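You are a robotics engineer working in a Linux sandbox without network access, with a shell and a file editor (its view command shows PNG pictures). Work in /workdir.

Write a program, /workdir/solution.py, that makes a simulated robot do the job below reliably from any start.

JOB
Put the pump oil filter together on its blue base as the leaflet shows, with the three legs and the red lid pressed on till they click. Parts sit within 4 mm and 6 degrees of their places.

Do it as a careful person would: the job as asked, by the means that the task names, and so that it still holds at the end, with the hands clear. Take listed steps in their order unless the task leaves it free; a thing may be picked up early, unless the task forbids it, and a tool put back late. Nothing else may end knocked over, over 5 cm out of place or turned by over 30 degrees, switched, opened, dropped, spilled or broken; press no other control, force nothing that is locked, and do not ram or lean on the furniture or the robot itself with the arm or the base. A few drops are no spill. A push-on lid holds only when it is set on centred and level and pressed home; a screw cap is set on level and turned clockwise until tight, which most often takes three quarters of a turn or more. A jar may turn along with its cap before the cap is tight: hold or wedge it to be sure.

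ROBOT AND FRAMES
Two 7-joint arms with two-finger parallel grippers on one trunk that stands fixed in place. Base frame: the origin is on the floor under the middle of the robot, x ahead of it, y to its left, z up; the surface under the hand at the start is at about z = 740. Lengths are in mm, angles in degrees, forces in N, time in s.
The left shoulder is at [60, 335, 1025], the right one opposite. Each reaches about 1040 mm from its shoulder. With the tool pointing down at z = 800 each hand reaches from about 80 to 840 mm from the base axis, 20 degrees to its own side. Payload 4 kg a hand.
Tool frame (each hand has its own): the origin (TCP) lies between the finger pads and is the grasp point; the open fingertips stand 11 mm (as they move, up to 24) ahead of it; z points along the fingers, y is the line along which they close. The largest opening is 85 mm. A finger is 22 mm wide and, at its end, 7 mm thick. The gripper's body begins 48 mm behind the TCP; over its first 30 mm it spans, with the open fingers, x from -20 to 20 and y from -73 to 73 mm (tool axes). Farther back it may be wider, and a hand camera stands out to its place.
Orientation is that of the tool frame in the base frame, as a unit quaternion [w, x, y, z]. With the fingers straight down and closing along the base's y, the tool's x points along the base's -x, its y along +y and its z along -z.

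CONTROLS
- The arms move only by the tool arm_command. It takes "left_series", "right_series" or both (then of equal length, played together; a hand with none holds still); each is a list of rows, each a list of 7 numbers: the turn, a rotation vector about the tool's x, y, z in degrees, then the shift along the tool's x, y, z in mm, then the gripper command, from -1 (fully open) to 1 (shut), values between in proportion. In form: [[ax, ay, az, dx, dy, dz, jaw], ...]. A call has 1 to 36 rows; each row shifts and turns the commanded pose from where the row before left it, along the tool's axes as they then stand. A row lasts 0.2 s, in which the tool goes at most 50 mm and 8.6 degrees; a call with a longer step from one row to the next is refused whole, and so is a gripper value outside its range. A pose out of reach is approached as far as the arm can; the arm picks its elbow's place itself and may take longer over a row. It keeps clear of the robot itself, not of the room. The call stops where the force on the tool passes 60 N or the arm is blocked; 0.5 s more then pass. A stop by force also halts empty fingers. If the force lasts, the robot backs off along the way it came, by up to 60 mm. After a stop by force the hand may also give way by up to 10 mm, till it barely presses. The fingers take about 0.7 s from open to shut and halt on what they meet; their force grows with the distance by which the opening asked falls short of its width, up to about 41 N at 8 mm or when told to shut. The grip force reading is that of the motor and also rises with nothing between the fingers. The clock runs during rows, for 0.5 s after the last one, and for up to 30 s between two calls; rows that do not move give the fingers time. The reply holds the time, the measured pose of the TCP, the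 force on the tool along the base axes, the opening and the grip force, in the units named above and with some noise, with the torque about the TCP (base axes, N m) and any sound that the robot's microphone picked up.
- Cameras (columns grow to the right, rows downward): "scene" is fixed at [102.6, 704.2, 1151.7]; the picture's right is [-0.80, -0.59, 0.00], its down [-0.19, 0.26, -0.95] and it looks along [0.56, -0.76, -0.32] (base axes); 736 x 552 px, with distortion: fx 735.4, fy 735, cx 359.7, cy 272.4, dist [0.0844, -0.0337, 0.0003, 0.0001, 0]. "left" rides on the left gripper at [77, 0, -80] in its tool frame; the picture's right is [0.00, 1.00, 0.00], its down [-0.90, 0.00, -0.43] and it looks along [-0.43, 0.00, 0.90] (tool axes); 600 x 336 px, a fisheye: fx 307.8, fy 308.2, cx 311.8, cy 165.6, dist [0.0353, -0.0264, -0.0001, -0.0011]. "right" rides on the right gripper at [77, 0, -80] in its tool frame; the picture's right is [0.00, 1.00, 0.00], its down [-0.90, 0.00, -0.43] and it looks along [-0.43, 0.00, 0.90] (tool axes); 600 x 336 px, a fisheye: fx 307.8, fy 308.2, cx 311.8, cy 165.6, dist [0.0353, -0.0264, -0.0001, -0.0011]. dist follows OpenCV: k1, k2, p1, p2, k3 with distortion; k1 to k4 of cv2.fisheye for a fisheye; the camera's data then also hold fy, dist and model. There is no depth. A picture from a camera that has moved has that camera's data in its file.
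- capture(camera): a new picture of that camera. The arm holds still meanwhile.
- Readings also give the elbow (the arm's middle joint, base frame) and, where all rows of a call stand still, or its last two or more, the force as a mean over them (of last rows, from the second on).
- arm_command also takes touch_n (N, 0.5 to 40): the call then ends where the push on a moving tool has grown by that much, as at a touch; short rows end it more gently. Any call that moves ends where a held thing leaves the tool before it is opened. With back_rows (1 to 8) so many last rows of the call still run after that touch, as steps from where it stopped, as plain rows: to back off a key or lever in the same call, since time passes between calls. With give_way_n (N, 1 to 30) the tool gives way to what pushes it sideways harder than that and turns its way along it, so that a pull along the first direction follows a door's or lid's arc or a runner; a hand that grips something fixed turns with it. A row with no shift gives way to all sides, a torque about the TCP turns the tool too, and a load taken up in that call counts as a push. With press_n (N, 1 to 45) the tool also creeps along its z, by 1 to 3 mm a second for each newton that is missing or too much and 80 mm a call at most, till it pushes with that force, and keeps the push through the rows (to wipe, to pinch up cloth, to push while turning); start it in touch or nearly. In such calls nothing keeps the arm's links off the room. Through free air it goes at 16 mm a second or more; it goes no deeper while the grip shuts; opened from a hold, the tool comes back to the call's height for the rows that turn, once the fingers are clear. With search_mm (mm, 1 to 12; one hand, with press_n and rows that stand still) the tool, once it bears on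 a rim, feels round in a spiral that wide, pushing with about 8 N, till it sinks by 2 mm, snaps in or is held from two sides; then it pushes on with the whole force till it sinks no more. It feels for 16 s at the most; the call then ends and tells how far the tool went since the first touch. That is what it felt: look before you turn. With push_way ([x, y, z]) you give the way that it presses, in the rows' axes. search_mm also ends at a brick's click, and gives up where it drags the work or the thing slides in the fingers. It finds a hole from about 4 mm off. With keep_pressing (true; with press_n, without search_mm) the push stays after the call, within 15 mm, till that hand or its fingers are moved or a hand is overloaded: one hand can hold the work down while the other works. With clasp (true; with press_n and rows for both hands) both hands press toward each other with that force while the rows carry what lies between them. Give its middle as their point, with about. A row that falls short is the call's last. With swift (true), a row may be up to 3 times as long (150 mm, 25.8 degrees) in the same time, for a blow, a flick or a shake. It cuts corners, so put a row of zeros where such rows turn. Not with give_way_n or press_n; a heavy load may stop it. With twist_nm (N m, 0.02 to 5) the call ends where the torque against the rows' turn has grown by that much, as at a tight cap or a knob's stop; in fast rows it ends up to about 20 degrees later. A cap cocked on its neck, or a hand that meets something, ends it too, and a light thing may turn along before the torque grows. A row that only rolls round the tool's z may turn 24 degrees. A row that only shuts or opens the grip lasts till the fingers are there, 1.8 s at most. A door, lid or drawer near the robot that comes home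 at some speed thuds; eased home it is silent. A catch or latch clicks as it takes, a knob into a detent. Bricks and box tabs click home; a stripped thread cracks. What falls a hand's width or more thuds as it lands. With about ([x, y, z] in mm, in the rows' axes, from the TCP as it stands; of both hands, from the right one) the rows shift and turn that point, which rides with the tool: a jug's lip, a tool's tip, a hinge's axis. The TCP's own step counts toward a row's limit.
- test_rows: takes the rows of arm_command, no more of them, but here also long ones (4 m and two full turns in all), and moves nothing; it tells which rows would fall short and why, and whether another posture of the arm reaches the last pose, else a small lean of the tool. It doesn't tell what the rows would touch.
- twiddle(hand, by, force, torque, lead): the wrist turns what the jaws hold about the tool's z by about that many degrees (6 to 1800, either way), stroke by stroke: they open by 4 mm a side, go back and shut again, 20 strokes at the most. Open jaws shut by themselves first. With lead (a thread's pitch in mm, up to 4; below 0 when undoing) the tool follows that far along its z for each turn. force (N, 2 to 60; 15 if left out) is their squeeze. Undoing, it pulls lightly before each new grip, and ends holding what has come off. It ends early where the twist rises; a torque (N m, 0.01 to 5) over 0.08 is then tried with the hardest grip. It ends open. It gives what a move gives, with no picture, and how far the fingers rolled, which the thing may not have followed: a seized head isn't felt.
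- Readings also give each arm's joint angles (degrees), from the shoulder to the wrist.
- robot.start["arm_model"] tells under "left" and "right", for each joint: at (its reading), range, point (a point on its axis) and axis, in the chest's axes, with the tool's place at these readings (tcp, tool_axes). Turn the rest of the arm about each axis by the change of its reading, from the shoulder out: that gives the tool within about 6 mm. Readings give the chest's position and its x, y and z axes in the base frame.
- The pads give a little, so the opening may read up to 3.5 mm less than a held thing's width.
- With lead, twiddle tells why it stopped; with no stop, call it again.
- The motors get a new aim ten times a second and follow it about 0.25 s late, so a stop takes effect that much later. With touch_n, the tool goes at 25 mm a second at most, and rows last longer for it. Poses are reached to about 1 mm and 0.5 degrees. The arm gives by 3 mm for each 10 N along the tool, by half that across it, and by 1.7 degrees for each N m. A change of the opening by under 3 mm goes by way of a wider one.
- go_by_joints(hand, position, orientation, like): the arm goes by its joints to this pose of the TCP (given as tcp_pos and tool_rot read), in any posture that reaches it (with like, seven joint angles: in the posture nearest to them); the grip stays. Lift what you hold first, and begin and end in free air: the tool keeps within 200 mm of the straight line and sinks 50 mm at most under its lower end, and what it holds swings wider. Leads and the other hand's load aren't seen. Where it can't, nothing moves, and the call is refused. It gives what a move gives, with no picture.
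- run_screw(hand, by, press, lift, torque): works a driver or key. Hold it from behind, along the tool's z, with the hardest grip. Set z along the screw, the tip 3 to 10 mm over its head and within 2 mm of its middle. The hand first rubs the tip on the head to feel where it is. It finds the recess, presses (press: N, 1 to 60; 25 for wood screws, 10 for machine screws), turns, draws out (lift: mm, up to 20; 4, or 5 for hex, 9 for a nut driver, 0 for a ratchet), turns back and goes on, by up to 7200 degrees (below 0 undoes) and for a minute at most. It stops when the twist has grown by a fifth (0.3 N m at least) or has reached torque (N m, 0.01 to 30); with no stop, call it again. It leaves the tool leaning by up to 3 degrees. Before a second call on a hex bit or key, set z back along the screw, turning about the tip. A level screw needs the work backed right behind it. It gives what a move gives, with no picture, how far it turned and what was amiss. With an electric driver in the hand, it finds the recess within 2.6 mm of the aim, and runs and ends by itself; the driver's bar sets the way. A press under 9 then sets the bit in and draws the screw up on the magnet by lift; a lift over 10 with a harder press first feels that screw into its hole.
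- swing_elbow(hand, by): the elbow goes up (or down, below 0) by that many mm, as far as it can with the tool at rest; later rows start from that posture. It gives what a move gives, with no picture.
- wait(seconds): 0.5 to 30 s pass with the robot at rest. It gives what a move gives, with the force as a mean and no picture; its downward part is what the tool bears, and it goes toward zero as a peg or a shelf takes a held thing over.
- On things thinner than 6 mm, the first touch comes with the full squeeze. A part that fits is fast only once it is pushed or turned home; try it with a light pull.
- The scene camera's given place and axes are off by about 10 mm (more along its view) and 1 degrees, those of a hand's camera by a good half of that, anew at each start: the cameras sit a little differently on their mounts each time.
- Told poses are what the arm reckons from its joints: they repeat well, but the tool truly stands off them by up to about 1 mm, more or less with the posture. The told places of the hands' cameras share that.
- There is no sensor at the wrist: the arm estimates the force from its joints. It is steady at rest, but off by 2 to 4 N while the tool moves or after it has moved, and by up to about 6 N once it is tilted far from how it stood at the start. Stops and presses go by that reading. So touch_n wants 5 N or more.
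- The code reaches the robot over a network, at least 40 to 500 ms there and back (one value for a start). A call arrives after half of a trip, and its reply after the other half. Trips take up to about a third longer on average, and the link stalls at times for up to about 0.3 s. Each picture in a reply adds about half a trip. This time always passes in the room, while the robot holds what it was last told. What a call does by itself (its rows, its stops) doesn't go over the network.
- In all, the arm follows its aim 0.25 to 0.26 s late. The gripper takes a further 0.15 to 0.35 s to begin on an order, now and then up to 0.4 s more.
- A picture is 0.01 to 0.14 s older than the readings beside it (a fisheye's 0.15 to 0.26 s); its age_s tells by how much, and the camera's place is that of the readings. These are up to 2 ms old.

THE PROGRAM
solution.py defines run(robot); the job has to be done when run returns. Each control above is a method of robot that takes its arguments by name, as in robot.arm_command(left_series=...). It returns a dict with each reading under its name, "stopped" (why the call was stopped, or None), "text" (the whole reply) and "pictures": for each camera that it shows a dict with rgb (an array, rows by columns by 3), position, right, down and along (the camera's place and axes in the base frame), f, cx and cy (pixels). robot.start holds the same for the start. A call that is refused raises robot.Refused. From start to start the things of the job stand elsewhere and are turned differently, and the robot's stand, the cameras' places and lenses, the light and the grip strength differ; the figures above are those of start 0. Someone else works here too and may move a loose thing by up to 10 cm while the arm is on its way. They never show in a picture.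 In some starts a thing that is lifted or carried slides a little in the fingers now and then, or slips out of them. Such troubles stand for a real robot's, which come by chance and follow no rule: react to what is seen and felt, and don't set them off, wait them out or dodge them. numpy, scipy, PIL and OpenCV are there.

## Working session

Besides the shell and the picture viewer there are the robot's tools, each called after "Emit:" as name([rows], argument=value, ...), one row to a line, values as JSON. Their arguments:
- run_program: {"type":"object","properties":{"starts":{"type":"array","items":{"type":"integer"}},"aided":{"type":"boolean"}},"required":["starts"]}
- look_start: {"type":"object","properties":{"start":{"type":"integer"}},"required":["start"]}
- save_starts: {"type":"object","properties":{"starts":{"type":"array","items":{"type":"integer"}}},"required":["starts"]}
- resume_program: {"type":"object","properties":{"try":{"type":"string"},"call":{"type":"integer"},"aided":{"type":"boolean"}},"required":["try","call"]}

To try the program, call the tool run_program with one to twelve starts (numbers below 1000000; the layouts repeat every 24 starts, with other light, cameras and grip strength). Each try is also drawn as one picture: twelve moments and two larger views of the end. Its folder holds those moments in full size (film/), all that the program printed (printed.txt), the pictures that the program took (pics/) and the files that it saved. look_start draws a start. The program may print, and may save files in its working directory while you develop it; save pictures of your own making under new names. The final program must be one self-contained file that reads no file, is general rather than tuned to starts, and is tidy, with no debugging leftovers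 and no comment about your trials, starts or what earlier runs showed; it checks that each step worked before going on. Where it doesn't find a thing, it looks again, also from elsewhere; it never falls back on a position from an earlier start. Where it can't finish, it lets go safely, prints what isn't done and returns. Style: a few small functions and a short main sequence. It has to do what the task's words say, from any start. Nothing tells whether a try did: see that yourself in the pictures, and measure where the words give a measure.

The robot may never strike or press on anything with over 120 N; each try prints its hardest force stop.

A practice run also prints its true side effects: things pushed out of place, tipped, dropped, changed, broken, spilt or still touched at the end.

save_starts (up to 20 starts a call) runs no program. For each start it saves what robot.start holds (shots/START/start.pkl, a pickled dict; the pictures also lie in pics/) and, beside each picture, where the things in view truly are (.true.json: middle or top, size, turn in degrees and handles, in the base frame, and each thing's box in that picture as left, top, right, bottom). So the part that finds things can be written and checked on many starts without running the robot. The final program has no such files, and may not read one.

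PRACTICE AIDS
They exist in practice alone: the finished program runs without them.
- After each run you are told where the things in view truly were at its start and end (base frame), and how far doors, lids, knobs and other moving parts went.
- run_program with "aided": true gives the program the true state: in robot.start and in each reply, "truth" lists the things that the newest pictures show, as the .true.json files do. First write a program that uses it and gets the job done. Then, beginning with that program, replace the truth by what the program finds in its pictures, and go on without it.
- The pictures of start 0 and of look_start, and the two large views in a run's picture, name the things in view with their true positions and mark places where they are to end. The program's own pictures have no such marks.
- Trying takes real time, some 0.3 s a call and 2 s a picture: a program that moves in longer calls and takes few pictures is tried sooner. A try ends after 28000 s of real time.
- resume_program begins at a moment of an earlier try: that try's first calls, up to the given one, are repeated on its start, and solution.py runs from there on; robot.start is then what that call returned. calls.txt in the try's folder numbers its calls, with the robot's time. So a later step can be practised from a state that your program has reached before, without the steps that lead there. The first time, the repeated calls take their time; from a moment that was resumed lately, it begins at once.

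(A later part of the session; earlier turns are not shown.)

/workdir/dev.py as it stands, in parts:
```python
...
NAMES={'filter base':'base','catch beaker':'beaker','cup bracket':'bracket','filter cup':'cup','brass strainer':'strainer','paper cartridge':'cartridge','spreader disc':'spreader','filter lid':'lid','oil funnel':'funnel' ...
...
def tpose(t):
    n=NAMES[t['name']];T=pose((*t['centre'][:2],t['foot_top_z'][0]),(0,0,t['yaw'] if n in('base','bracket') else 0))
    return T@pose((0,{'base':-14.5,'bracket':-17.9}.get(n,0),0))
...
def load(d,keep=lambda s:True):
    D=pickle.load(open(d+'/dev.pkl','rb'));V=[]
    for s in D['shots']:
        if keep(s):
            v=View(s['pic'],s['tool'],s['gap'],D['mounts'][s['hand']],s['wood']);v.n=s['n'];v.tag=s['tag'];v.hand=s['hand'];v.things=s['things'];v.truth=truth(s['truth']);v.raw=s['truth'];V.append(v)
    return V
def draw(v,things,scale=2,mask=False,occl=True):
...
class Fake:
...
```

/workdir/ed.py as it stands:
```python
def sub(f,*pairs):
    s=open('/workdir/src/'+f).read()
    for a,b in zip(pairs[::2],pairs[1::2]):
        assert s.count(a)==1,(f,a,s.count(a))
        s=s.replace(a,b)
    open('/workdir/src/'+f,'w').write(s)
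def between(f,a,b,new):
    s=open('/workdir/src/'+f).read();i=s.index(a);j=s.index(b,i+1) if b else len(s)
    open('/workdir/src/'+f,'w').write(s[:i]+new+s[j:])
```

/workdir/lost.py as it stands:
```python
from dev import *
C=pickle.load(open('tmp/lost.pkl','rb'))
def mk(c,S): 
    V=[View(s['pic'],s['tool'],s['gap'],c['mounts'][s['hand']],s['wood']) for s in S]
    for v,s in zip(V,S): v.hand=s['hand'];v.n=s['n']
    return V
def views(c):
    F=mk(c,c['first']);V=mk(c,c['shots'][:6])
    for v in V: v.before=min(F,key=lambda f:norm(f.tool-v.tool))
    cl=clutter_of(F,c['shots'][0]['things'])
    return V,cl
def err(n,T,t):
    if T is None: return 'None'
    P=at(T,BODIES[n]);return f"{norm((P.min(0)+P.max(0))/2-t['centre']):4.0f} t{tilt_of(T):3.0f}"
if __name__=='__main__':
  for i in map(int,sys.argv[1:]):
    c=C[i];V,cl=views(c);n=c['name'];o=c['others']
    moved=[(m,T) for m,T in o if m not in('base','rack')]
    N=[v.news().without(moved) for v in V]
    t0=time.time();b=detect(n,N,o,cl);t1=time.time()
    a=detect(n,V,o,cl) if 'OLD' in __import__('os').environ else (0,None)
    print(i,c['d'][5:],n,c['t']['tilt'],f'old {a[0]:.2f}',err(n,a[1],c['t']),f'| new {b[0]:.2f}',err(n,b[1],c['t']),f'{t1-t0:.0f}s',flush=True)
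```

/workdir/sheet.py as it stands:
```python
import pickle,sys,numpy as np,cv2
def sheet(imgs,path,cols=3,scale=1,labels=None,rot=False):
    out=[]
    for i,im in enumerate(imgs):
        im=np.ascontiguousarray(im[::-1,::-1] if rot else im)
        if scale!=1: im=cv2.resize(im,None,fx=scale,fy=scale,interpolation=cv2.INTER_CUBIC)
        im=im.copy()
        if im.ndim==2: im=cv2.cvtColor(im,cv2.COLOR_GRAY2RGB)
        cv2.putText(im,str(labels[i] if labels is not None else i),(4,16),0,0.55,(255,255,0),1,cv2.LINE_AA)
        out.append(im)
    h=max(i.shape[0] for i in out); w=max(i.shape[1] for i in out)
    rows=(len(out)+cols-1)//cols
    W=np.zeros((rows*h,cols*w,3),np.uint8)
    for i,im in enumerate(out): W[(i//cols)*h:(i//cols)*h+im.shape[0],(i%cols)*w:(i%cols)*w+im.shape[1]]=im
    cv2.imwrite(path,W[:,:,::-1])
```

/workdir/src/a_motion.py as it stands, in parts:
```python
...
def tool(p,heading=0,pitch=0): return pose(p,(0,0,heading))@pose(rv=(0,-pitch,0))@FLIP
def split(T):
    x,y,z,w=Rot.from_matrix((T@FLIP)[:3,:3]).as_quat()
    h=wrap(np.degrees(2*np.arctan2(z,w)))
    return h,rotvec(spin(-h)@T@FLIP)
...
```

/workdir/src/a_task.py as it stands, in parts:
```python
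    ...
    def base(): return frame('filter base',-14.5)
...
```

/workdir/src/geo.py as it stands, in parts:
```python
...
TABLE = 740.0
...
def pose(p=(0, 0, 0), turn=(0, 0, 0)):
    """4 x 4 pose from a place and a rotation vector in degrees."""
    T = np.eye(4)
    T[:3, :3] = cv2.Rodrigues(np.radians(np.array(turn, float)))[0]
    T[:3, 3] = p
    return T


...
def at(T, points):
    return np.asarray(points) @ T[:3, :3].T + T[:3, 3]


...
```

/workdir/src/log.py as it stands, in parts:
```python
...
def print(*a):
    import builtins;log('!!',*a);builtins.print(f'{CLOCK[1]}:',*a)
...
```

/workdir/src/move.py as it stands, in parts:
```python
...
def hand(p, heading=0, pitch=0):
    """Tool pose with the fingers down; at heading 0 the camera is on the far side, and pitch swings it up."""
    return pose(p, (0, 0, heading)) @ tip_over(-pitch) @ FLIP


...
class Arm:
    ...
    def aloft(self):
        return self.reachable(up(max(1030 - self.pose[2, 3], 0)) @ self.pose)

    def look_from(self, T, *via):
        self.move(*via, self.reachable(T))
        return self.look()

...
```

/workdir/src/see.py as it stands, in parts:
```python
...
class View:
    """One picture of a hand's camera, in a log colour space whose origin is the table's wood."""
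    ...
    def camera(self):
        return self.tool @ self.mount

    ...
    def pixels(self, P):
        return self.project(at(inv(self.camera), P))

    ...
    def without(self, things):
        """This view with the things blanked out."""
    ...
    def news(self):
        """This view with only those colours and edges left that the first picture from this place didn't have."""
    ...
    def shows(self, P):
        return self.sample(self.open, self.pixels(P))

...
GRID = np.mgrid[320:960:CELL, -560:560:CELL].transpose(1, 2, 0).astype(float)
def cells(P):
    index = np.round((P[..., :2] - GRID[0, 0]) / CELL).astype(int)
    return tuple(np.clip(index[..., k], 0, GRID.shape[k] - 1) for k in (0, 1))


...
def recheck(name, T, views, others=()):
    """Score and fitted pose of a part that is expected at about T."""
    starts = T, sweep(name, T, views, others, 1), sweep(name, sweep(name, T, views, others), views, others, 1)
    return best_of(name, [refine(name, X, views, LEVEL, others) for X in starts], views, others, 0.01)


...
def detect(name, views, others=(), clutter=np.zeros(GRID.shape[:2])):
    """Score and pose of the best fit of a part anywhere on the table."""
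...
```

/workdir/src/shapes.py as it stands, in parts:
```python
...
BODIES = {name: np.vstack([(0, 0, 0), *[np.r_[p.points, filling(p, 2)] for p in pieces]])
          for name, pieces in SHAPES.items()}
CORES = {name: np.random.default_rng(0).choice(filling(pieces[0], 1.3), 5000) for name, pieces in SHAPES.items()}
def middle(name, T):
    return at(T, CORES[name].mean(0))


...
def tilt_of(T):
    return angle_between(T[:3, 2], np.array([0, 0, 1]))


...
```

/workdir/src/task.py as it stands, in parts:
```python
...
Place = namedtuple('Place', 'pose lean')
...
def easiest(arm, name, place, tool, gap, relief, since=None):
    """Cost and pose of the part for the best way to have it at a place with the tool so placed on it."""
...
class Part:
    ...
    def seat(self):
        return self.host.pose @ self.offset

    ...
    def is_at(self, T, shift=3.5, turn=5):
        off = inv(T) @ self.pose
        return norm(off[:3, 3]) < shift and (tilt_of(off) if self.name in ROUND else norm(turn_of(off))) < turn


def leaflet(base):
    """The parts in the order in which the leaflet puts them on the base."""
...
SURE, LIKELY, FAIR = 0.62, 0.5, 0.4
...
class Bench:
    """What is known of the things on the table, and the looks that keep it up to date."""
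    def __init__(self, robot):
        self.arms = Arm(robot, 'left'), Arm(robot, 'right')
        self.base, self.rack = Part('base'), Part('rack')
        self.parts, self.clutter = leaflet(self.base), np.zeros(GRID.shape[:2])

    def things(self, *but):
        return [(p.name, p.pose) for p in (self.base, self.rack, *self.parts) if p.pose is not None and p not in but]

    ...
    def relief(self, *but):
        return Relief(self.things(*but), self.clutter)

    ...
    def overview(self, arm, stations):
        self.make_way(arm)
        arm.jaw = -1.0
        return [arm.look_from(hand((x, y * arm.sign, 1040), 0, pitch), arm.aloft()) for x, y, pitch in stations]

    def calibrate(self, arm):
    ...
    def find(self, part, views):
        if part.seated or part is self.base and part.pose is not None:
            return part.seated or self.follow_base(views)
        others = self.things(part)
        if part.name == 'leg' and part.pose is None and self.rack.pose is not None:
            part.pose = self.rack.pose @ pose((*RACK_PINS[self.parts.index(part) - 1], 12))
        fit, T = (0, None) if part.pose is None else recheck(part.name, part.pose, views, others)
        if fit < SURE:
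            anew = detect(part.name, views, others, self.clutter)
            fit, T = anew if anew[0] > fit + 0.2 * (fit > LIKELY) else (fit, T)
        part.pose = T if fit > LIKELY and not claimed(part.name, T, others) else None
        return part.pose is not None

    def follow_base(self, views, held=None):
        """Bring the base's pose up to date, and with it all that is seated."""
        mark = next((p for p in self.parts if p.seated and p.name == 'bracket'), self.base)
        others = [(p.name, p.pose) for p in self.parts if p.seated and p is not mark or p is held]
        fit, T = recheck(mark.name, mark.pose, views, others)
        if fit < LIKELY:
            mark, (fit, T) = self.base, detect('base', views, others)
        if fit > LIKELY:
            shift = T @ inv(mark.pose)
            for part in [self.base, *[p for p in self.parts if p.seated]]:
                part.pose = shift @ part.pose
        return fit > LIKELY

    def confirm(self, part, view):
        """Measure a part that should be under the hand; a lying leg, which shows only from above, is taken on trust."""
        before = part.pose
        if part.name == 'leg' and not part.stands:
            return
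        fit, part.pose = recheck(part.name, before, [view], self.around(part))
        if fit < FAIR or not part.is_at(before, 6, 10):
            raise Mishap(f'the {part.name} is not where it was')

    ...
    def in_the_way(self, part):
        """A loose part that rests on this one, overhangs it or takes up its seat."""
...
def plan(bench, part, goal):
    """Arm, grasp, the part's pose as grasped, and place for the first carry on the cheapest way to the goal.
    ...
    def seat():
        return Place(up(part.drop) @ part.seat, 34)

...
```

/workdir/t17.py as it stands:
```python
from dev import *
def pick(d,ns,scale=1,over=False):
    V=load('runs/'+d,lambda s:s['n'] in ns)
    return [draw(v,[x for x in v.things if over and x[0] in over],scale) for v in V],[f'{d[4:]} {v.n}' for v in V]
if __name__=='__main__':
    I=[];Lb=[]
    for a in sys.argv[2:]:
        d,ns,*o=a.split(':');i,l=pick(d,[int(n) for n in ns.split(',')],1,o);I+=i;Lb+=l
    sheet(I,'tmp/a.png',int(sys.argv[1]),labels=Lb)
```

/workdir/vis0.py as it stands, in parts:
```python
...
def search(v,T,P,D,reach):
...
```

```bash
cd /workdir && cat > t19.py <<'EOF'
from dev import *
# base checks while a part is held
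for d in sys.argv[1:]:
    V=load('runs/'+d,lambda s:s['tag'][-1]=='watch')
    for v in V:
        th=v.things;base=th[0][1]
        held=min(th,key=lambda t:norm(middle(*t)-v.tool[:3,3]))
        if norm(middle(*held)[:2]-base[:2,3])>40: continue
        seated=[t for t in th[2:] if t is not held and norm(t[1][:2,3]-base[:2,3])<(66 if t[0]=='leg' else 6)]
        out=f'{d} {v.n} {held[0]:10s}'
        for mark in [th[0]]+[t for t in seated if t[0]=='bracket']:
            o=[t for t in seated if t is not mark]+[held]
            a=recheck(*mark,[v],o);b=recheck(*mark,[v.without([held])],o)
            out+=f' | {mark[0]} {a[0]:.2f} {norm((a[1]-mark[1])[:3,3]):.1f} -> {b[0]:.2f} {norm((b[1]-mark[1])[:3,3]):.1f}'
        print(out,flush=True)
EOF
export OMP_NUM_THREADS=1; ls runs | tail -22 | tr '\n' ' '; python t19.py 016_start9 015_start0
```

```text
014_start7 014_start9 015_start0 015_start1 015_start10 015_start12 015_start17 015_start19 015_start2 015_start20 015_start21 015_start22 015_start23 015_start3 016_start11 016_start14 016_start4 016_start5 016_start6 016_start7 016_start8 016_start9 016_start9 43 base       | base 0.90 0.9 -> 0.76 0.9
016_start9 107 base       | base 0.61 0.4 -> 0.67 0.8
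016_start9 126 beaker     | base 0.72 0.6 -> 0.74 0.6
016_start9 141 beaker     | base 0.81 0.3 -> 0.82 0.3
016_start9 183 beaker     | base 0.85 0.3 -> 0.85 0.4
016_start9 213 bracket    | base 0.82 0.4 -> 0.85 0.4
016_start9 229 cup        | base 0.84 0.4 -> 0.91 0.3 | bracket 0.58 0.1 -> 0.65 0.1
016_start9 244 cup        | base 0.84 0.4 -> 0.89 0.4 | bracket 0.52 0.4 -> 0.64 0.4
016_start9 259 cartridge  | base 0.86 0.6 -> 0.87 0.6 | bracket 0.59 0.2 -> 0.59 0.3
016_start9 274 spreader   | base 0.92 0.7 -> 0.92 0.7 | bracket 0.71 0.1 -> 0.72 0.1
016_start9 298 lid        | base 0.40 1.6 -> 0.56 1.8 | bracket 0.29 0.6 -> 0.39 0.6
016_start9 335 lid        | base 0.26 1.1 -> 0.32 1.1 | bracket 0.13 1.0 -> 0.18 1.8
016_start9 371 lid        | base 0.43 1.4 -> 0.59 1.5 | bracket 0.31 1.2 -> 0.42 1.2
016_start9 407 lid        | base 0.43 0.9 -> 0.58 0.9 | bracket 0.32 1.0 -> 0.43 1.0
016_start9 443 lid        | base 0.44 1.0 -> 0.61 1.0 | bracket 0.32 0.7 -> 0.43 0.9
016_start9 480 lid        | base 0.41 1.3 -> 0.59 1.3 | bracket 0.33 1.0 -> 0.45 1.1
016_start9 516 lid        | base 0.44 1.3 -> 0.61 1.3 | bracket 0.35 0.8 -> 0.47 0.9
016_start9 552 lid        | base 0.22 1.0 -> 0.26 1.0 | bracket 0.14 0.8 -> 0.18 0.8
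016_start9 588 lid        | base 0.45 12.8 -> 0.47 12.8 | bracket 0.41 0.9 -> 0.67 0.8
016_start9 625 lid        | base 0.23 1.1 -> 0.28 1.0 | bracket 0.14 0.5 -> 0.18 1.2
016_start9 661 lid        | base 0.24 1.9 -> 0.29 1.9 | bracket 0.13 1.2 -> 0.17 1.7
016_start9 697 lid        | base 0.24 1.0 -> 0.30 1.0 | bracket 0.13 1.4 -> 0.16 1.3
015_start0 42 base       | base 0.59 1.0 -> 0.82 1.1
015_start0 58 beaker     | base 0.77 0.3 -> 0.76 0.3
015_start0 74 beaker     | base 0.80 0.5 -> 0.79 0.6
015_start0 89 beaker     | base 0.81 0.2 -> 0.80 0.1
015_start0 134 bracket    | base 0.79 1.0 -> 0.82 1.0
015_start0 152 cup        | base 0.85 1.5 -> 0.87 1.5 | bracket 0.66 1.1 -> 0.79 1.1
015_start0 169 cup        | base 0.76 1.1 -> 0.88 1.1 | bracket 0.54 0.7 -> 0.68 0.7
015_start0 184 cartridge  | base 0.81 0.7 -> 0.90 0.7 | bracket 0.82 0.3 -> 0.83 0.3
015_start0 199 spreader   | base 0.72 1.2 -> 0.89 1.2 | bracket 0.62 1.1 -> 0.64 1.1
015_start0 202 spreader   | base 0.70 0.7 -> 0.87 0.7 | bracket 0.62 0.6 -> 0.69 0.6
015_start0 262 lid        | base 0.53 3.5 -> 0.63 11.9 | bracket 0.77 0.3 -> 0.80 0.3
```

```bash
cd /workdir && export OMP_NUM_THREADS=1; python t17.py 3 016_start9:298,335,552,588 015_start0:262,199; ./F 016_start9 290 345 "funnel|base|bracket" | head -60
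```

```text
290 settle 0.73 funnel@[661.4 62.3 744.4] t63.0 ERR[-3.8 4.5 27. ] t62
290 settle 0.24 funnel@[646.9 137.5 744.4] t63.0 ERR[-0.8 19.3 27. ] t62
290 settle 0.23 funnel@[656.5 106.3 740. ] t0.0 ERR[ 0.5 18.3 27. ] t62
290 CLOSER funnel@[661.4 62.3 744.4] t63.0 ERR[-3.8 4.5 27. ] t62
290 == PLAN funnel left grasp [-8. 0. 62.5] lean 39 head 102 seat
292 recheck 0.91 funnel@[662.7 62.5 744.4] t63.0 ERR[-2.7 4.7 27. ] t62 moved [1.3 0.2 0. ]
295 recheck 0.77 funnel@[662.8 61.4 744.4] t63.0 ERR[-2.4 3.6 27. ] t62 moved [ 0. -1.1 0. ]
298 in_fingers 0.83 funnel@[ 667.9 -132. 985.7] t1.2 ERR[-1.6 -0. 0.6] t1 moved [-0.3 -0. 0.5]
300 in_fingers 0.87 funnel@[660.8 64.3 776.9] t62.7 ERR[-3.1 4.5 27.7] t62 moved [0.1 0.2 0.1]
302 lower True off [1.2 0. 0.5] funnel@[661.4 62.3 744.4] t63.0 ERR[-2.8 2.5 -5. ] t62
304 !! the funnel did not go into its place
318 recheck 0.64 funnel@[661.1 62.6 744.4] t63.0 ERR[-4.1 4.7 26. ] t63 moved [-0.3 0.2 0. ]
326 settle 0.74 funnel@[661.6 61.9 744.4] t63.0 ERR[-4.1 4.1 26. ] t63
326 settle 0.24 funnel@[645.9 137.2 744.4] t63.0 ERR[-1.2 19. 26. ] t63
326 settle 0.22 funnel@[655.9 106.7 740. ] t0.0 ERR[-0.1 18.7 26. ] t63
326 CLOSER funnel@[661.6 61.9 744.4] t63.0 ERR[-4.1 4.1 26. ] t63
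326 == PLAN funnel left grasp [-10.5 0. 62.6] lean 31 head 102 seat
328 recheck 0.90 funnel@[662. 62.7 744.4] t63.0 ERR[-3.5 4.8 26. ] t63 moved [0.4 0.7 0. ]
331 recheck 0.85 funnel@[662.3 62.1 744.4] t63.0 ERR[-3.4 4.3 26. ] t63 moved [ 0.3 -0.6 0. ]
335 in_fingers 0.79 funnel@[ 667.7 -132.4 986.1] t0.9 ERR[-0.7 0.3 2. ] t1 moved [-0.2 -0.1 1.5]
335 recheck 0.16 bracket@[ 666.9 -133.1 856.2] t0.1 ERR[-1. -0.5 0.1] t0 moved [-1. -0.4 0. ]
337 in_fingers 0.86 funnel@[661.4 61.9 776.5] t62.8 ERR[-4.1 6. 27.3] t63 moved [ 0.2 -0.3 0.1]
339 lower True off [ 0.2 -0.1 1.2] funnel@[661.6 61.9 744.4] t63.0 ERR[-4.1 6.1 -5. ] t63
341 !! the funnel did not go into its place
```

View /workdir/tmp/a.png

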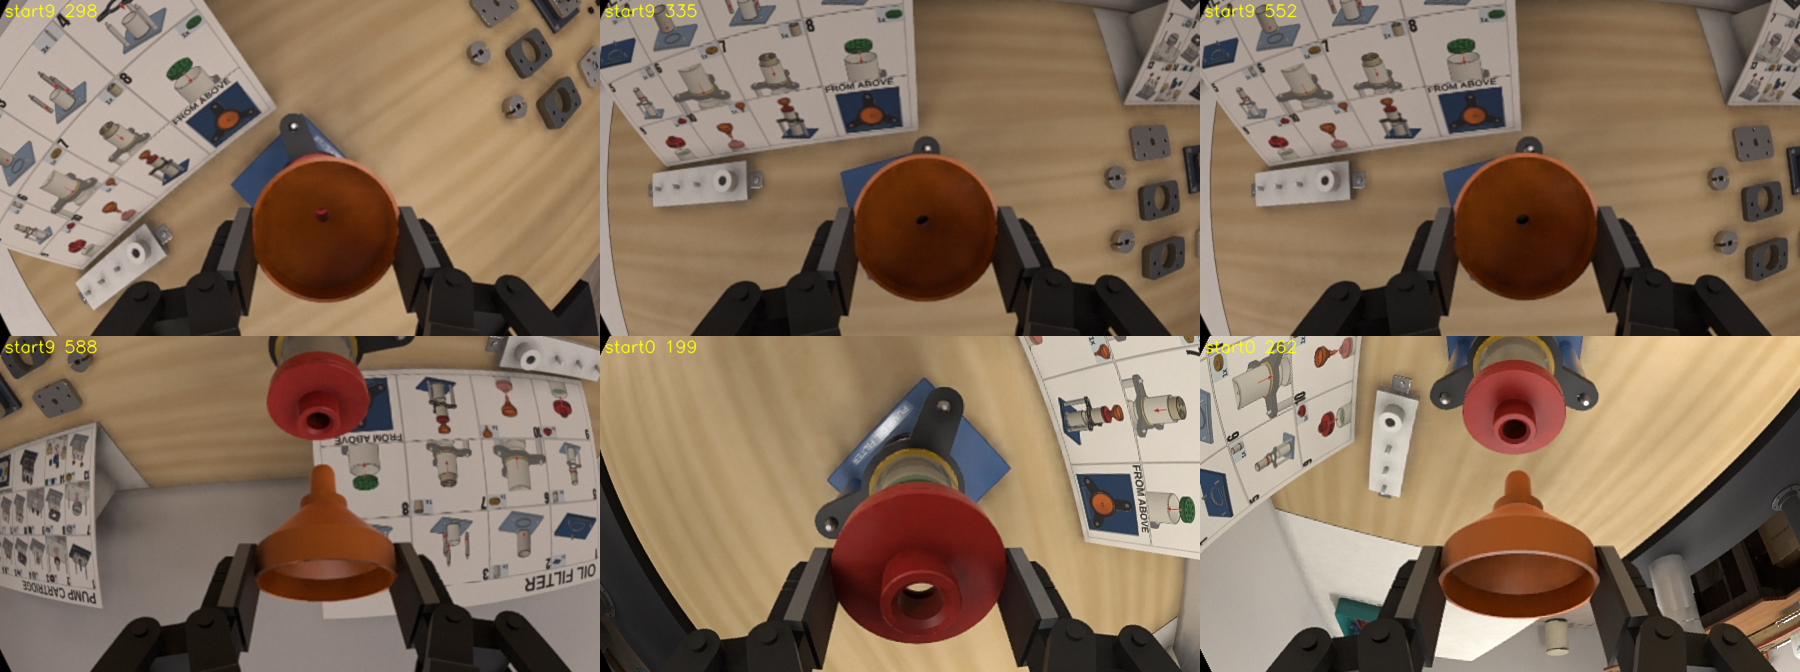

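```bash
cd /workdir && cat > e.py <<'EOF'
from ed import *
between('see.py','    def without(self','    def news(self','''    def without(self, things):
        """This view with the things blanked out."""
        view = copy(self)
        for name, T in things:
            x, y = np.round(self.pixels(at(T, BODIES[name]))).astype(int).T
            mask, span = np.ones_like(self.open), int(1200 / norm(self.camera[:3, 3] - middle(name, T))) | 1
            mask[np.clip(y, 0, mask.shape[0] - 1), np.clip(x, 0, mask.shape[1] - 1)] = 0
            view.open = view.open * cv2.dilate(cv2.erode(mask, np.ones((span + 2,) * 2)), np.ones((span,) * 2))
        return view

''')
EOF
python e.py; cat > t19.py <<'EOF'
from dev import *
# base checks while a part is held
for d in sys.argv[1:]:
    V=load('runs/'+d,lambda s:s['tag'][-1]=='watch')
    for v in V:
        th=v.things;base=th[0][1]
        # held = the one most recently planned
        name=[l.split()[4] for l in open(f'runs/{d}/log.txt') if 'PLAN' in l and int(l.split()[0])<v.n][-1]
        tr=[t for t in v.raw if NAMES.get(t['name'])==name]
        if not tr: continue
        t=min(tr,key=lambda t:norm(np.array(t['centre'])-v.tool[:3,3]))
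        if norm(np.array(t['centre'])-v.tool[:3,3])>80 or t['tilt']>5: continue
        held=(name,tpose(t))
        if norm(middle(*held)[:2]-base[:2,3])>70: continue
        seated=[t for t in th[2:] if norm(t[1][:2,3]-base[:2,3])<(66 if t[0]=='leg' else 6) and (t[0]!=name or name=='leg')]
        out=f'{d} {v.n} {held[0]:10s}'
        for mark in [th[0]]+[t for t in seated if t[0]=='bracket']:
            o=[t for t in seated if t is not mark]+[held]
            a=recheck(*mark,[v],o);b=recheck(*mark,[v.without([held])],o);c=recheck(*mark,[v.without([x for x in o if middle(*x)[2]>middle(*mark)[2]])],o)
            out+=f' | {mark[0]} '+' -> '.join(f'{x[0]:.2f} {norm((x[1]-mark[1])[:3,3]):4.1f}' for x in(a,b,c))
        print(out,flush=True)
EOF
export OMP_NUM_THREADS=1; python t19.py 016_start9 015_start0
```

```text
016_start9 107 beaker     | base 0.89  0.3 -> 0.90  0.3 -> 0.90  0.3
016_start9 126 leg        | base 0.93  0.6 -> 0.93  0.6 -> 0.93  0.6
016_start9 141 leg        | base 0.85  0.3 -> 0.85  0.3 -> 0.87  0.3
016_start9 183 leg        | base 0.88  0.3 -> 0.89  0.3 -> 0.89  0.4
016_start9 198 bracket    | base 0.81  0.2 -> 0.87  0.4 -> 0.86  0.3
016_start9 213 cup        | base 0.85  0.4 -> 0.89  0.4 -> 0.91  0.5 | bracket 0.63  0.1 -> 0.75  0.1 -> 0.75  0.1
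016_start9 229 strainer   | base 0.84  0.4 -> 0.89  0.4 -> 0.92  0.4 | bracket 0.74  0.1 -> 0.74  0.1 -> 0.74  0.1
016_start9 244 cartridge  | base 0.84  0.4 -> 0.91  0.4 -> 0.93  0.4 | bracket 0.73  0.5 -> 0.74  0.5 -> 0.74  0.5
016_start9 259 spreader   | base 0.86  0.6 -> 0.89  0.6 -> 0.93  0.6 | bracket 0.71  0.3 -> 0.71  0.3 -> 0.72  0.3
016_start9 274 lid        | base 0.92  0.7 -> 0.92  0.7 -> 0.93  0.7 | bracket 0.77  0.1 -> 0.77  0.1 -> 0.79  0.1
016_start9 298 funnel     | base 0.40  1.6 -> 0.76  1.5 -> 0.79  1.5 | bracket 0.31  0.5 -> 0.51  0.4 -> 0.51  0.5
016_start9 335 funnel     | base 0.26  1.1 -> 0.55  1.2 -> 0.61  1.3 | bracket 0.15  1.1 -> 0.28  1.1 -> 0.30  1.1
016_start9 371 funnel     | base 0.43  1.4 -> 0.80  1.2 -> 0.83  1.2 | bracket 0.35  1.1 -> 0.53  1.0 -> 0.54  1.1
016_start9 407 funnel     | base 0.43  0.9 -> 0.79  0.8 -> 0.82  0.8 | bracket 0.33  1.1 -> 0.53  0.9 -> 0.52  1.1
016_start9 443 funnel     | base 0.44  1.0 -> 0.81  0.9 -> 0.82  0.9 | bracket 0.34  0.8 -> 0.53  1.2 -> 0.53  1.2
016_start9 480 funnel     | base 0.41  1.3 -> 0.79  1.0 -> 0.83  1.0 | bracket 0.35  0.9 -> 0.51  1.3 -> 0.52  1.3
016_start9 516 funnel     | base 0.44  1.3 -> 0.81  1.1 -> 0.83  1.1 | bracket 0.36  0.8 -> 0.55  0.8 -> 0.56  0.8
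016_start9 552 funnel     | base 0.22  1.0 -> 0.41  1.3 -> 0.48  1.3 | bracket 0.16  0.7 -> 0.23  0.6 -> 0.25  0.6
016_start9 588 funnel     | base 0.45 12.8 -> 0.45 12.8 -> 0.05 22.6 | bracket 0.41  0.9 -> 0.41  0.9 -> 0.80  1.1
016_start9 625 funnel     | base 0.23  1.1 -> 0.46  1.2 -> 0.55  1.3 | bracket 0.13  1.0 -> 0.20  1.0 -> 0.22  1.0
016_start9 661 funnel     | base 0.24  1.9 -> 0.48  1.8 -> 0.55  1.7 | bracket 0.14  1.2 -> 0.19  0.9 -> 0.23  0.9
016_start9 697 funnel     | base 0.24  1.0 -> 0.54  1.1 -> 0.59  1.0 | bracket 0.12  0.7 -> 0.23  0.6 -> 0.28  0.7
015_start0 42 beaker     | base 0.87  1.0 -> 0.88  1.0 -> 0.88  1.0
015_start0 58 leg        | base 0.79  0.3 -> 0.80  0.3 -> 0.80  0.3
015_start0 74 leg        | base 0.84  0.5 -> 0.85  0.5 -> 0.84  0.6
015_start0 89 leg        | base 0.86  0.2 -> 0.87  0.2 -> 0.86  0.1
015_start0 117 bracket    | base 0.86  0.6 -> 0.88  0.6 -> 0.88  0.4
015_start0 134 cup        | base 0.83  1.0 -> 0.90  1.0 -> 0.93  1.0 | bracket 0.62  1.5 -> 0.78  1.5 -> 0.78  1.5
015_start0 152 strainer   | base 0.85  1.5 -> 0.85  1.5 -> 0.90  1.5 | bracket 0.80  1.1 -> 0.80  1.1 -> 0.81  1.1
015_start0 169 cartridge  | base 0.76  1.1 -> 0.88  1.1 -> 0.91  1.1 | bracket 0.77  0.7 -> 0.78  0.7 -> 0.78  0.7
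015_start0 184 spreader   | base 0.81  0.7 -> 0.81  0.7 -> 0.93  0.7 | bracket 0.83  0.3 -> 0.83  0.3 -> 0.85  0.3
015_start0 199 lid        | base 0.72  1.2 -> 0.92  1.2 -> 0.92  1.2 | bracket 0.85  1.1 -> 0.86  1.1 -> 0.86  1.0
015_start0 262 funnel     | base 0.53  3.5 -> 0.53  3.5 -> 0.67  0.0 | bracket 0.77  0.3 -> 0.77  0.3 -> 0.80  0.3
```

```bash
cd /workdir && cat > e.py <<'EOF'
from ed import *
between('task.py','    def follow_base(self','    def confirm(self','''    def follow_base(self, views, held=None):
        """Bring the base's pose up to date, and with it all that is seated."""
        seated = [p for p in self.parts if p.seated]
        for mark in [p for p in seated if p.name == 'bracket'] + [self.base]:
            others = [(p.name, p.pose) for p in self.parts if p in seated and p is not mark or p is held]
            above = [thing for thing in others if middle(*thing)[2] > middle(mark.name, mark.pose)[2]]
            fit, T = recheck(mark.name, mark.pose, [v.without(above) for v in views], others)
            if fit > (FAIR if mark.is_at(T) else SURE):
                break
        else:
            fit, T = detect('base', views, others)
            if fit < LIKELY:
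                return False
        shift = T @ inv(mark.pose)
        for part in (self.base, *seated):
            part.pose = shift @ part.pose
        return True

''')
sub('task.py',
'''        return [arm.look_from(hand((x, y * arm.sign, 1040), 0, pitch), arm.aloft()) for x, y, pitch in stations]
''','''        views = [arm.look_from(hand((x, y * arm.sign, 1040), 0, pitch), arm.aloft()) for x, y, pitch in stations]
        for station, view in zip(stations, views):
            view.before = self.first_views.setdefault((arm.side, station), view)
        return views
''',
'''        self.parts, self.clutter = leaflet(self.base), np.zeros(GRID.shape[:2])
''','''        self.parts, self.clutter, self.first_views = leaflet(self.base), np.zeros(GRID.shape[:2]), {}
''',
'''            anew = detect(part.name, views, others, self.clutter)
''','''            anew = self.search(part, views)
''',
'''    def follow_base(self''','''    def search(self, part, views):
        """Score and pose of a lost part; it is looked for first in what has changed since the start."""
        others, loose = self.things(part), self.things(part, self.base, self.rack)
        news = [v.news().without(loose) for v in views if v.before not in (None, v)]
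        fit, T = detect(part.name, news, others, self.clutter) if news else (0, None)
        plain = detect(part.name, views, others, self.clutter) if fit < SURE else (0, None)
        return plain if plain[0] > fit + 0.1 else (fit, T)

    def follow_base(self''')
EOF
python e.py; cat > t20.py <<'EOF'
from lost import *
def bench_of(c,T):
    b=Bench(Fake());V,b.clutter=views(c);o=list(c['others'])
    b.base.pose=o.pop(0)[1];b.rack.pose=o.pop(0)[1];part=None
    for p in b.parts:
        m=[i for i,t in enumerate(o) if t[0]==p.name]
        if p.host.pose is not None and m:
            i=min(m,key=lambda i:norm(o[i][1][:3,3]-p.seat[:3,3]))
            if norm(o[i][1][:3,3]-p.seat[:3,3])<6: p.pose=o.pop(i)[1];p.seated=True;continue
        if part is None and p.name==c['name']: part=p;p.pose=T
        elif m: p.pose=o.pop(m[0])[1]
    return b,part,V
if __name__=='__main__':
  for i in map(int,sys.argv[1:]):
    c=C[i];b,part,V=bench_of(c,None)
    fit,part.pose=b.search(part,V);part.tries=1
    HOPELESS=1e9;import dev;dev.HOPELESS=1e9
    t0=time.time();arm,g,T,pl=plan(b,part,Place(part.seat,34))
    cost=easiest(arm,part.name,Place(part.pose,54),g.tool,g.opening,b.relief())[0]
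    print(i,c['name'],f'{fit:.2f}',err(c['name'],part.pose,c['t']),arm.side,g.tool[:3,3],g.opening,f'pick cost {cost:.0f} lean {180-tilt_of(T@g.tool):.0f}','to',pl.pose[:3,3],f'{time.time()-t0:.0f}s',b.in_the_way(part) and b.in_the_way(part).name,flush=True)
EOF
export OMP_NUM_THREADS=1; python t20.py 2 6 7 23 25 26 27 28 29 33 34 35 37 38 39 41 42 43
```

```text
2 leg 0.71    2 t 90 left [-24.     0.    91.83] 28 pick cost 837 lean 45 to [524.73 333.17 748.  ] 2s cartridge
6 leg 0.67    2 t 96 left [-23.3    0.    68.86] 28 pick cost 4 lean 8 to [392.78 228.8  748.  ] 2s None
7 leg 0.67    3 t 90 left [-23.3    0.    76.86] 28 pick cost 17 lean 20 to [392.78 230.8  748.  ] 2s None
23 leg 0.65    5 t 90 left [-24.     0.    75.83] 28 pick cost 17 lean 15 to [387.51 249.97 748.  ] 2s None
25 leg 0.68    2 t 90 left [-23.88   0.    72.43] 28 pick cost 419 lean 31 to [377.51 187.97 748.  ] 2s None
26 leg 0.63    1 t 90 left [-17.85   0.   104.24] 28 pick cost 9 lean 42 to [ 705.99 -288.03  740.  ] 3s None
27 leg 0.63    5 t 90 left [-22.27   0.    65.2 ] 28 pick cost 137 lean 26 to [542.78 202.8  748.  ] 3s None
28 leg 0.75   16 t 90 right [-17.85   0.    88.24] 28 pick cost 13 lean 42 to [ 591.99 -326.03  740.  ] 3s None
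29 leg 0.72    3 t 90 left [18.    0.   75.62] 28 pick cost 4 lean 2 to [652.49 196.03 748.  ] 3s None
33 leg 0.62   10 t 90 left [-22.27   0.    65.2 ] 28 pick cost 236 lean 22 to [484.73 277.17 748.  ] 3s None
34 leg 0.52    5 t 90 right [23.88  0.   72.43] 28 pick cost 326 lean 45 to [541.22  47.2  748.  ] 3s None
35 beaker 0.79    1 t137 left [-12.92   0.    56.98] 77 pick cost 4 lean 25 to [481.49 297.75 767.7 ] 1s None
37 cup 0.67    3 t 93 right [-10.5    0.    75.63] 76 pick cost 6 lean 45 to [ 632.05 -209.6   740.  ] 1s None
38 leg 0.78    1 t  0 left [ 0.    0.   88.01] 28 pick cost 4 lean 0 to [479.33  43.21 751.  ] 0s None
39 leg 0.80   21 t 82 right [-17.92   0.    81.06] 28 pick cost 5 lean 14 to [ 357.51 -188.03  748.  ] 3s None
41 leg 0.66    3 t 90 left [-17.92   0.    73.06] 28 pick cost 4 lean 6 to [423.51 223.97 748.  ] 3s None
42 bracket 0.83   28 t 27 left [ 53.08 -24.75  27.43] 47 pick cost 4 lean 14 to [666.88   1.59 857.  ] 0s None
43 beaker 0.81    1 t 90 left [10.36  0.   69.5 ] 77 pick cost 11 lean 44 to [446.4  154.31 740.  ] 1s None
```

```bash
cd /workdir && cat > t21.py <<'EOF'
from t20 import *
ims=[]
for i in map(int,sys.argv[1:]):
    c=C[i];b,part,V=bench_of(c,None)
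    fit,part.pose=b.search(part,V);m=middle(part.name,part.pose)
    v=min(V,key=lambda v:-v.shows(at(part.pose,CORES[part.name][:60])).mean()+norm(v.camera[:2,3]-m[:2])/1000)
    x,y=v.pixels(m[None])[0].astype(int);im=draw(v,[(part.name,part.pose)],3);im=np.pad(im,((300,300),(300,300),(0,0)))[y*3+300-180:y*3+300+180,x*3+300-240:x*3+300+240]
    top=b.relief().tops[0];i0,j0=cells(m);top=np.pad(top,90,mode='edge')[i0+90-45:i0+90+45,j0+90-60:j0+90+60][::-1,::-1]
    h=cv2.applyColorMap(np.uint8(np.clip(np.sqrt(top-TABLE)*22,0,255)),cv2.COLORMAP_TURBO)[...,::-1]
    ims+=[im,cv2.resize(h,None,fx=4,fy=4,interpolation=cv2.INTER_NEAREST)]
sheet(ims,'tmp/a.png',4)
EOF
export OMP_NUM_THREADS=1; python t21.py 2 23 25 27 33 34 39 28
```

```text
(no output)
```

View /workdir/tmp/a.png

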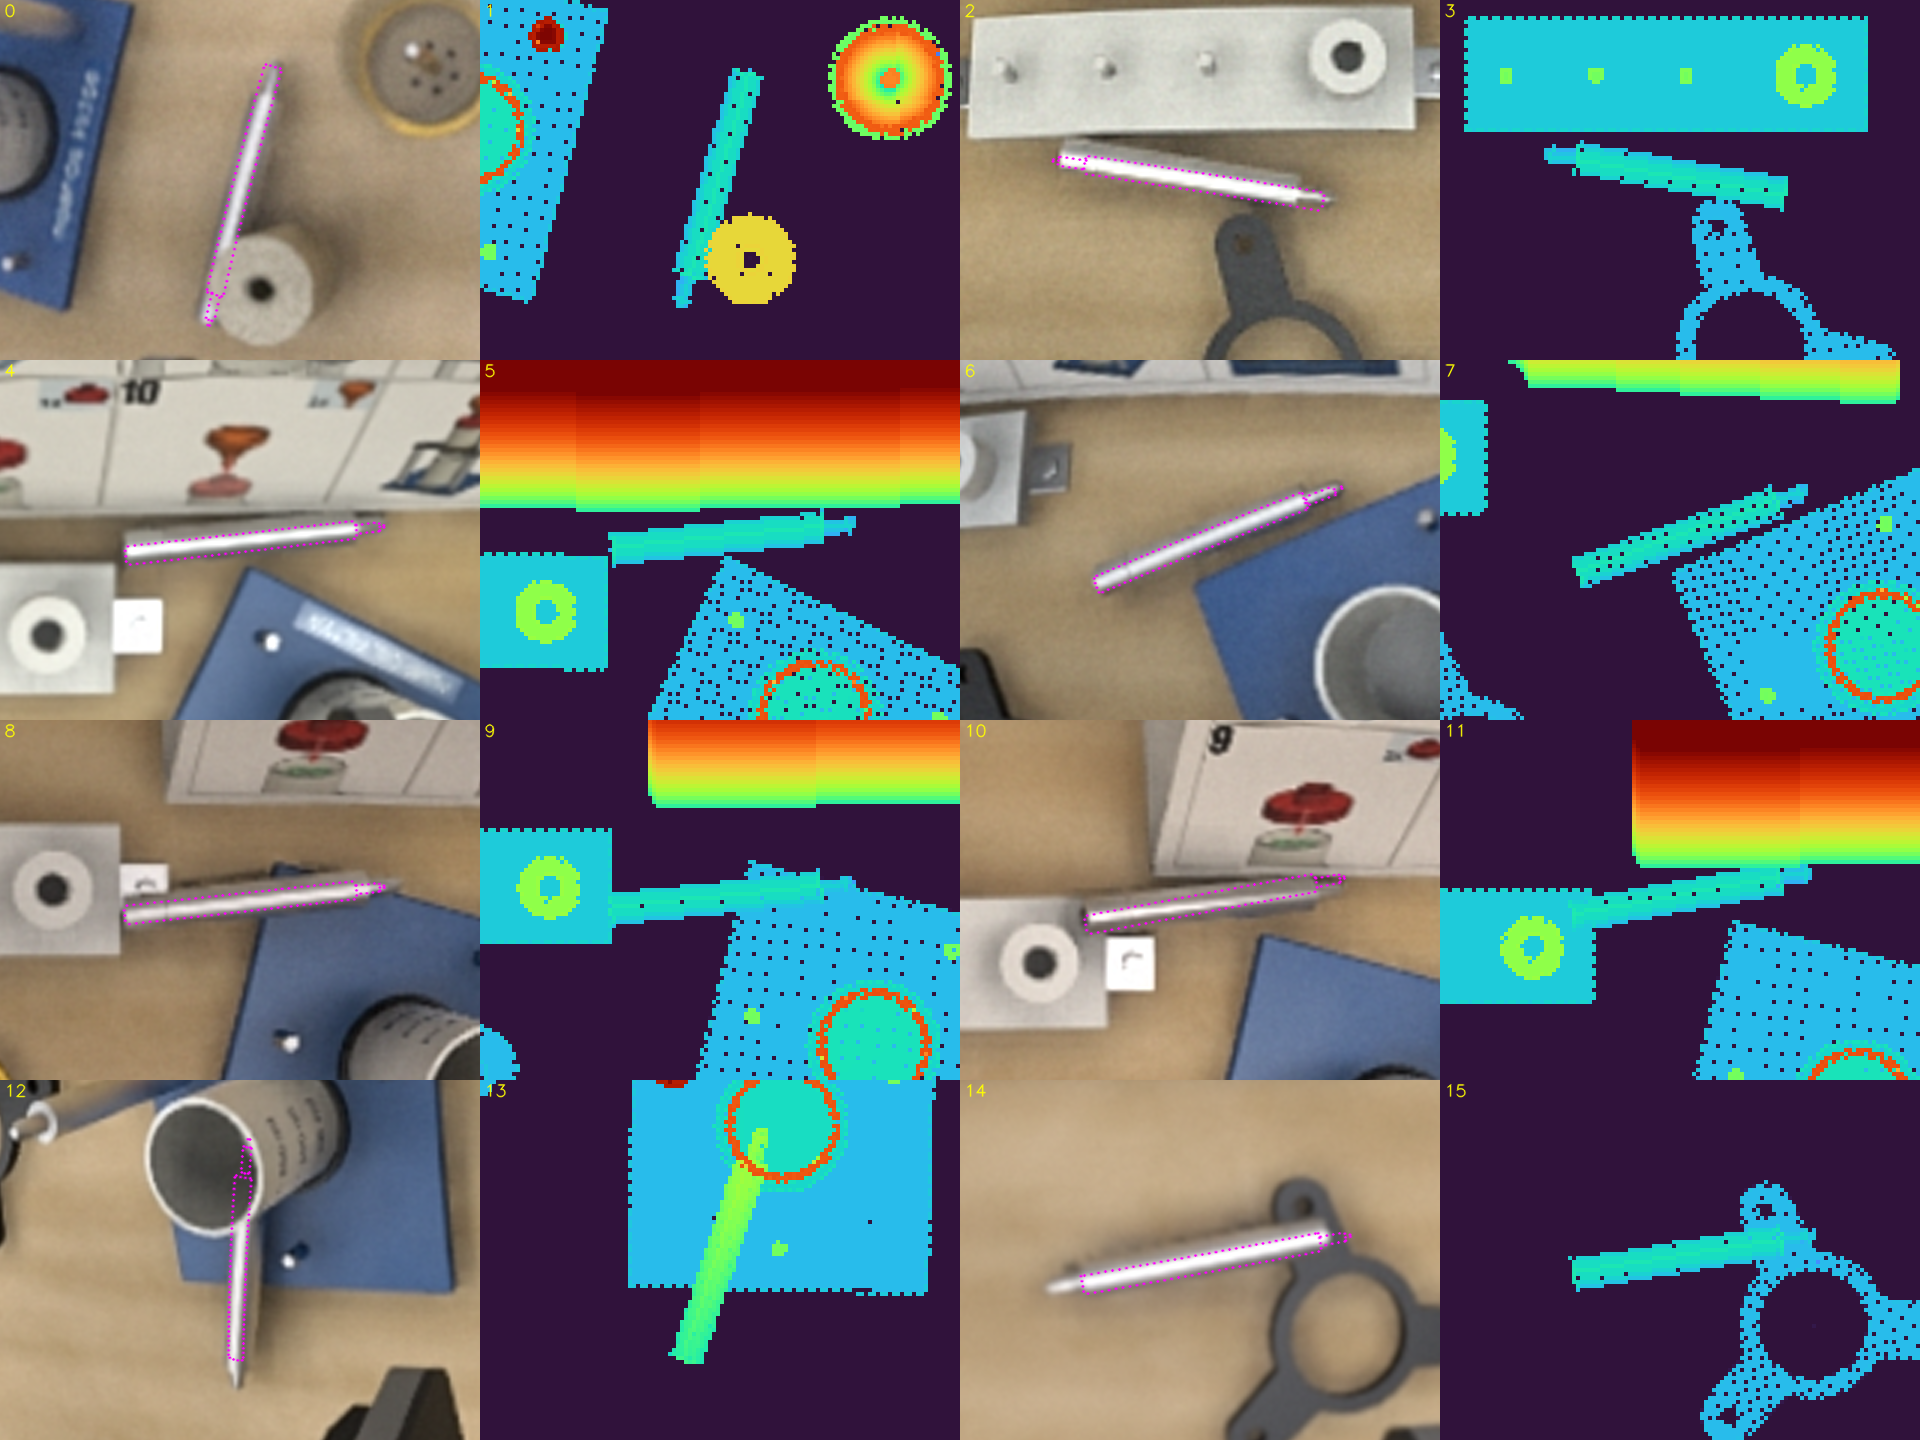

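```bash
cd /workdir && cat > mkclose.py <<'EOF'
from dev import *
cases=[]
for d in sorted(sum([glob.glob(f'runs/{r}_start*') for r in sys.argv[1:]],[])):
    D=pickle.load(open(d+'/dev.pkl','rb'));S=[s for s in D['shots'] if 'look_closer' in s['tag']]
    if len(S)%3: print('odd',d);continue
    seen=set()
    for k in range(0,len(S),3):
        g=S[k:k+3];th=g[0]['things'];cam=g[1]['tool']@D['mounts'][g[1]['hand']];aim=at(cam,(0,-25,170))
        i=min(range(len(th)),key=lambda i:norm(middle(*th[i])-aim));n,T=th[i]
        tr=[t for s in g for t in s['truth'] if NAMES.get(t['name'])==n]
        if not tr: continue
        t=min(tr,key=lambda t:norm(np.array(t['centre'])-middle(n,T)))
        key=(n,*np.round(np.array(t['centre'])/5))
        if key in seen or norm(np.array(t['centre'])-middle(n,T))>50: continue
        seen.add(key);cases.append(dict(d=d,n=g[0]['n'],name=n,T=T,t=t,others=th[:i]+th[i+1:],shots=g,mounts=D['mounts']))
        print(len(cases)-1,d[5:],g[0]['n'],n,t['centre'],t['tilt'],t['yaw'],t['foot_top_z'])
pickle.dump(cases,open('tmp/close.pkl','wb'))
print(t)
EOF
export OMP_NUM_THREADS=1; python mkclose.py 015 016
```

```text
odd runs/015_start0
odd runs/015_start10
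0 015_start17 63 beaker [779.0, 377.0, 768.0] 90 -96.0 [730.0, 805.0]
1 015_start17 81 beaker [435.0, 306.0, 768.0] 90 -30.0 [730.0, 805.0]
2 016_start11 136 leg [683.0, 245.0, 748.0] 90 -10.0 [739.0, 757.0]
3 016_start11 242 leg [497.0, 9.0, 748.0] 90 -149.0 [737.0, 759.0]
4 016_start14 80 leg [770.0, 86.0, 748.0] 90 5.0 [737.0, 759.0]
5 016_start4 78 leg [692.0, -55.0, 748.0] 90 -164.0 [740.0, 756.0]
6 016_start4 109 leg [695.0, -54.0, 748.0] 90 19.0 [738.0, 758.0]
7 016_start4 154 leg [610.0, 134.0, 752.0] 95 -2.0 [736.0, 768.0]
8 016_start4 232 leg [580.0, 287.0, 748.0] 90 -79.0 [737.0, 759.0]
9 016_start5 80 leg [777.0, 89.0, 758.0] 82 10.0 [740.0, 777.0]
10 016_start6 62 beaker [696.0, 111.0, 786.0] 43 -175.0 [735.0, 836.0]
11 016_start6 80 beaker [508.0, 267.0, 768.0] 90 -149.0 [734.0, 801.0]
12 016_start8 113 leg [677.0, 63.0, 812.0] 0 92.0 [751.0, 873.0]
13 016_start8 131 leg [522.0, 264.0, 748.0] 90 -30.0 [737.0, 759.0]
14 016_start8 207 bracket [555.0, 68.0, 765.0] 153 -47.0 [721.0, 808.0]
15 016_start9 61 beaker [676.0, -2.0, 768.0] 90 -35.0 [730.0, 805.0]
16 016_start9 79 beaker [555.0, -243.0, 768.0] 90 -30.0 [733.0, 802.0]
17 016_start9 286 funnel [656.0, 88.0, 757.0] 62 -159.0 [713.0, 802.0]
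18 016_start9 359 funnel [657.0, 86.0, 757.0] 63 -160.0 [714.0, 800.0]
19 016_start9 576 funnel [658.0, 84.0, 757.0] 63 -160.0 [714.0, 800.0]
20 016_start9 612 funnel [657.0, 82.0, 757.0] 63 -160.0 [714.0, 800.0]
{'name': 'oil funnel', 'centre': [657.0, 79.0, 757.0], 'size': [56.0, 56.0, 56.0], 'yaw': -160.0, 'tilt': 63, 'foot_top_z': [714.0, 800.0]}
```

```bash
cd /workdir && cat > close.py <<'EOF'
from dev import *
K=pickle.load(open('tmp/close.pkl','rb'))
def mk(c): return [View(s['pic'],s['tool'],s['gap'],c['mounts'][s['hand']],s['wood']) for s in c['shots']]
def err(n,T,t):
    P=at(T,BODIES[n]);c=at(T,(0,0,61)) if n=='leg' else (P.min(0)+P.max(0))/2
    return f"{c-t['centre']} t{tilt_of(T):3.0f}/{t['tilt']} dir {np.degrees(np.arctan2(T[1,2],T[0,2])):.0f}"
def crop(v,n,T,w=200,h=110):
    x,y=v.pixels(middle(n,T)[None])[0].astype(int);im=draw(v,[(n,T)],1)
    return np.pad(im,((300,300),(300,300),(0,0)))[y+300-h:y+300+h,x+300-w:x+300+w]
if __name__=='__main__':
    ims=[]
    for i in map(int,sys.argv[1:]):
        c=K[i];V=mk(c)
        for v in V:
            x,y=v.pixels(np.array([c['t']['centre']]))[0].astype(int)
            ims.append(np.pad(v.picture['rgb'],((300,300),(300,300),(0,0)))[y+300-70:y+300+70,x+300-150:x+300+150])
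    sheet([cv2.resize(i,None,fx=2,fy=2,interpolation=cv2.INTER_CUBIC) for i in ims],'tmp/a.png',3)
EOF
export OMP_NUM_THREADS=1; python close.py 2 4 5 7 9 13
```

```text
(no output)
```

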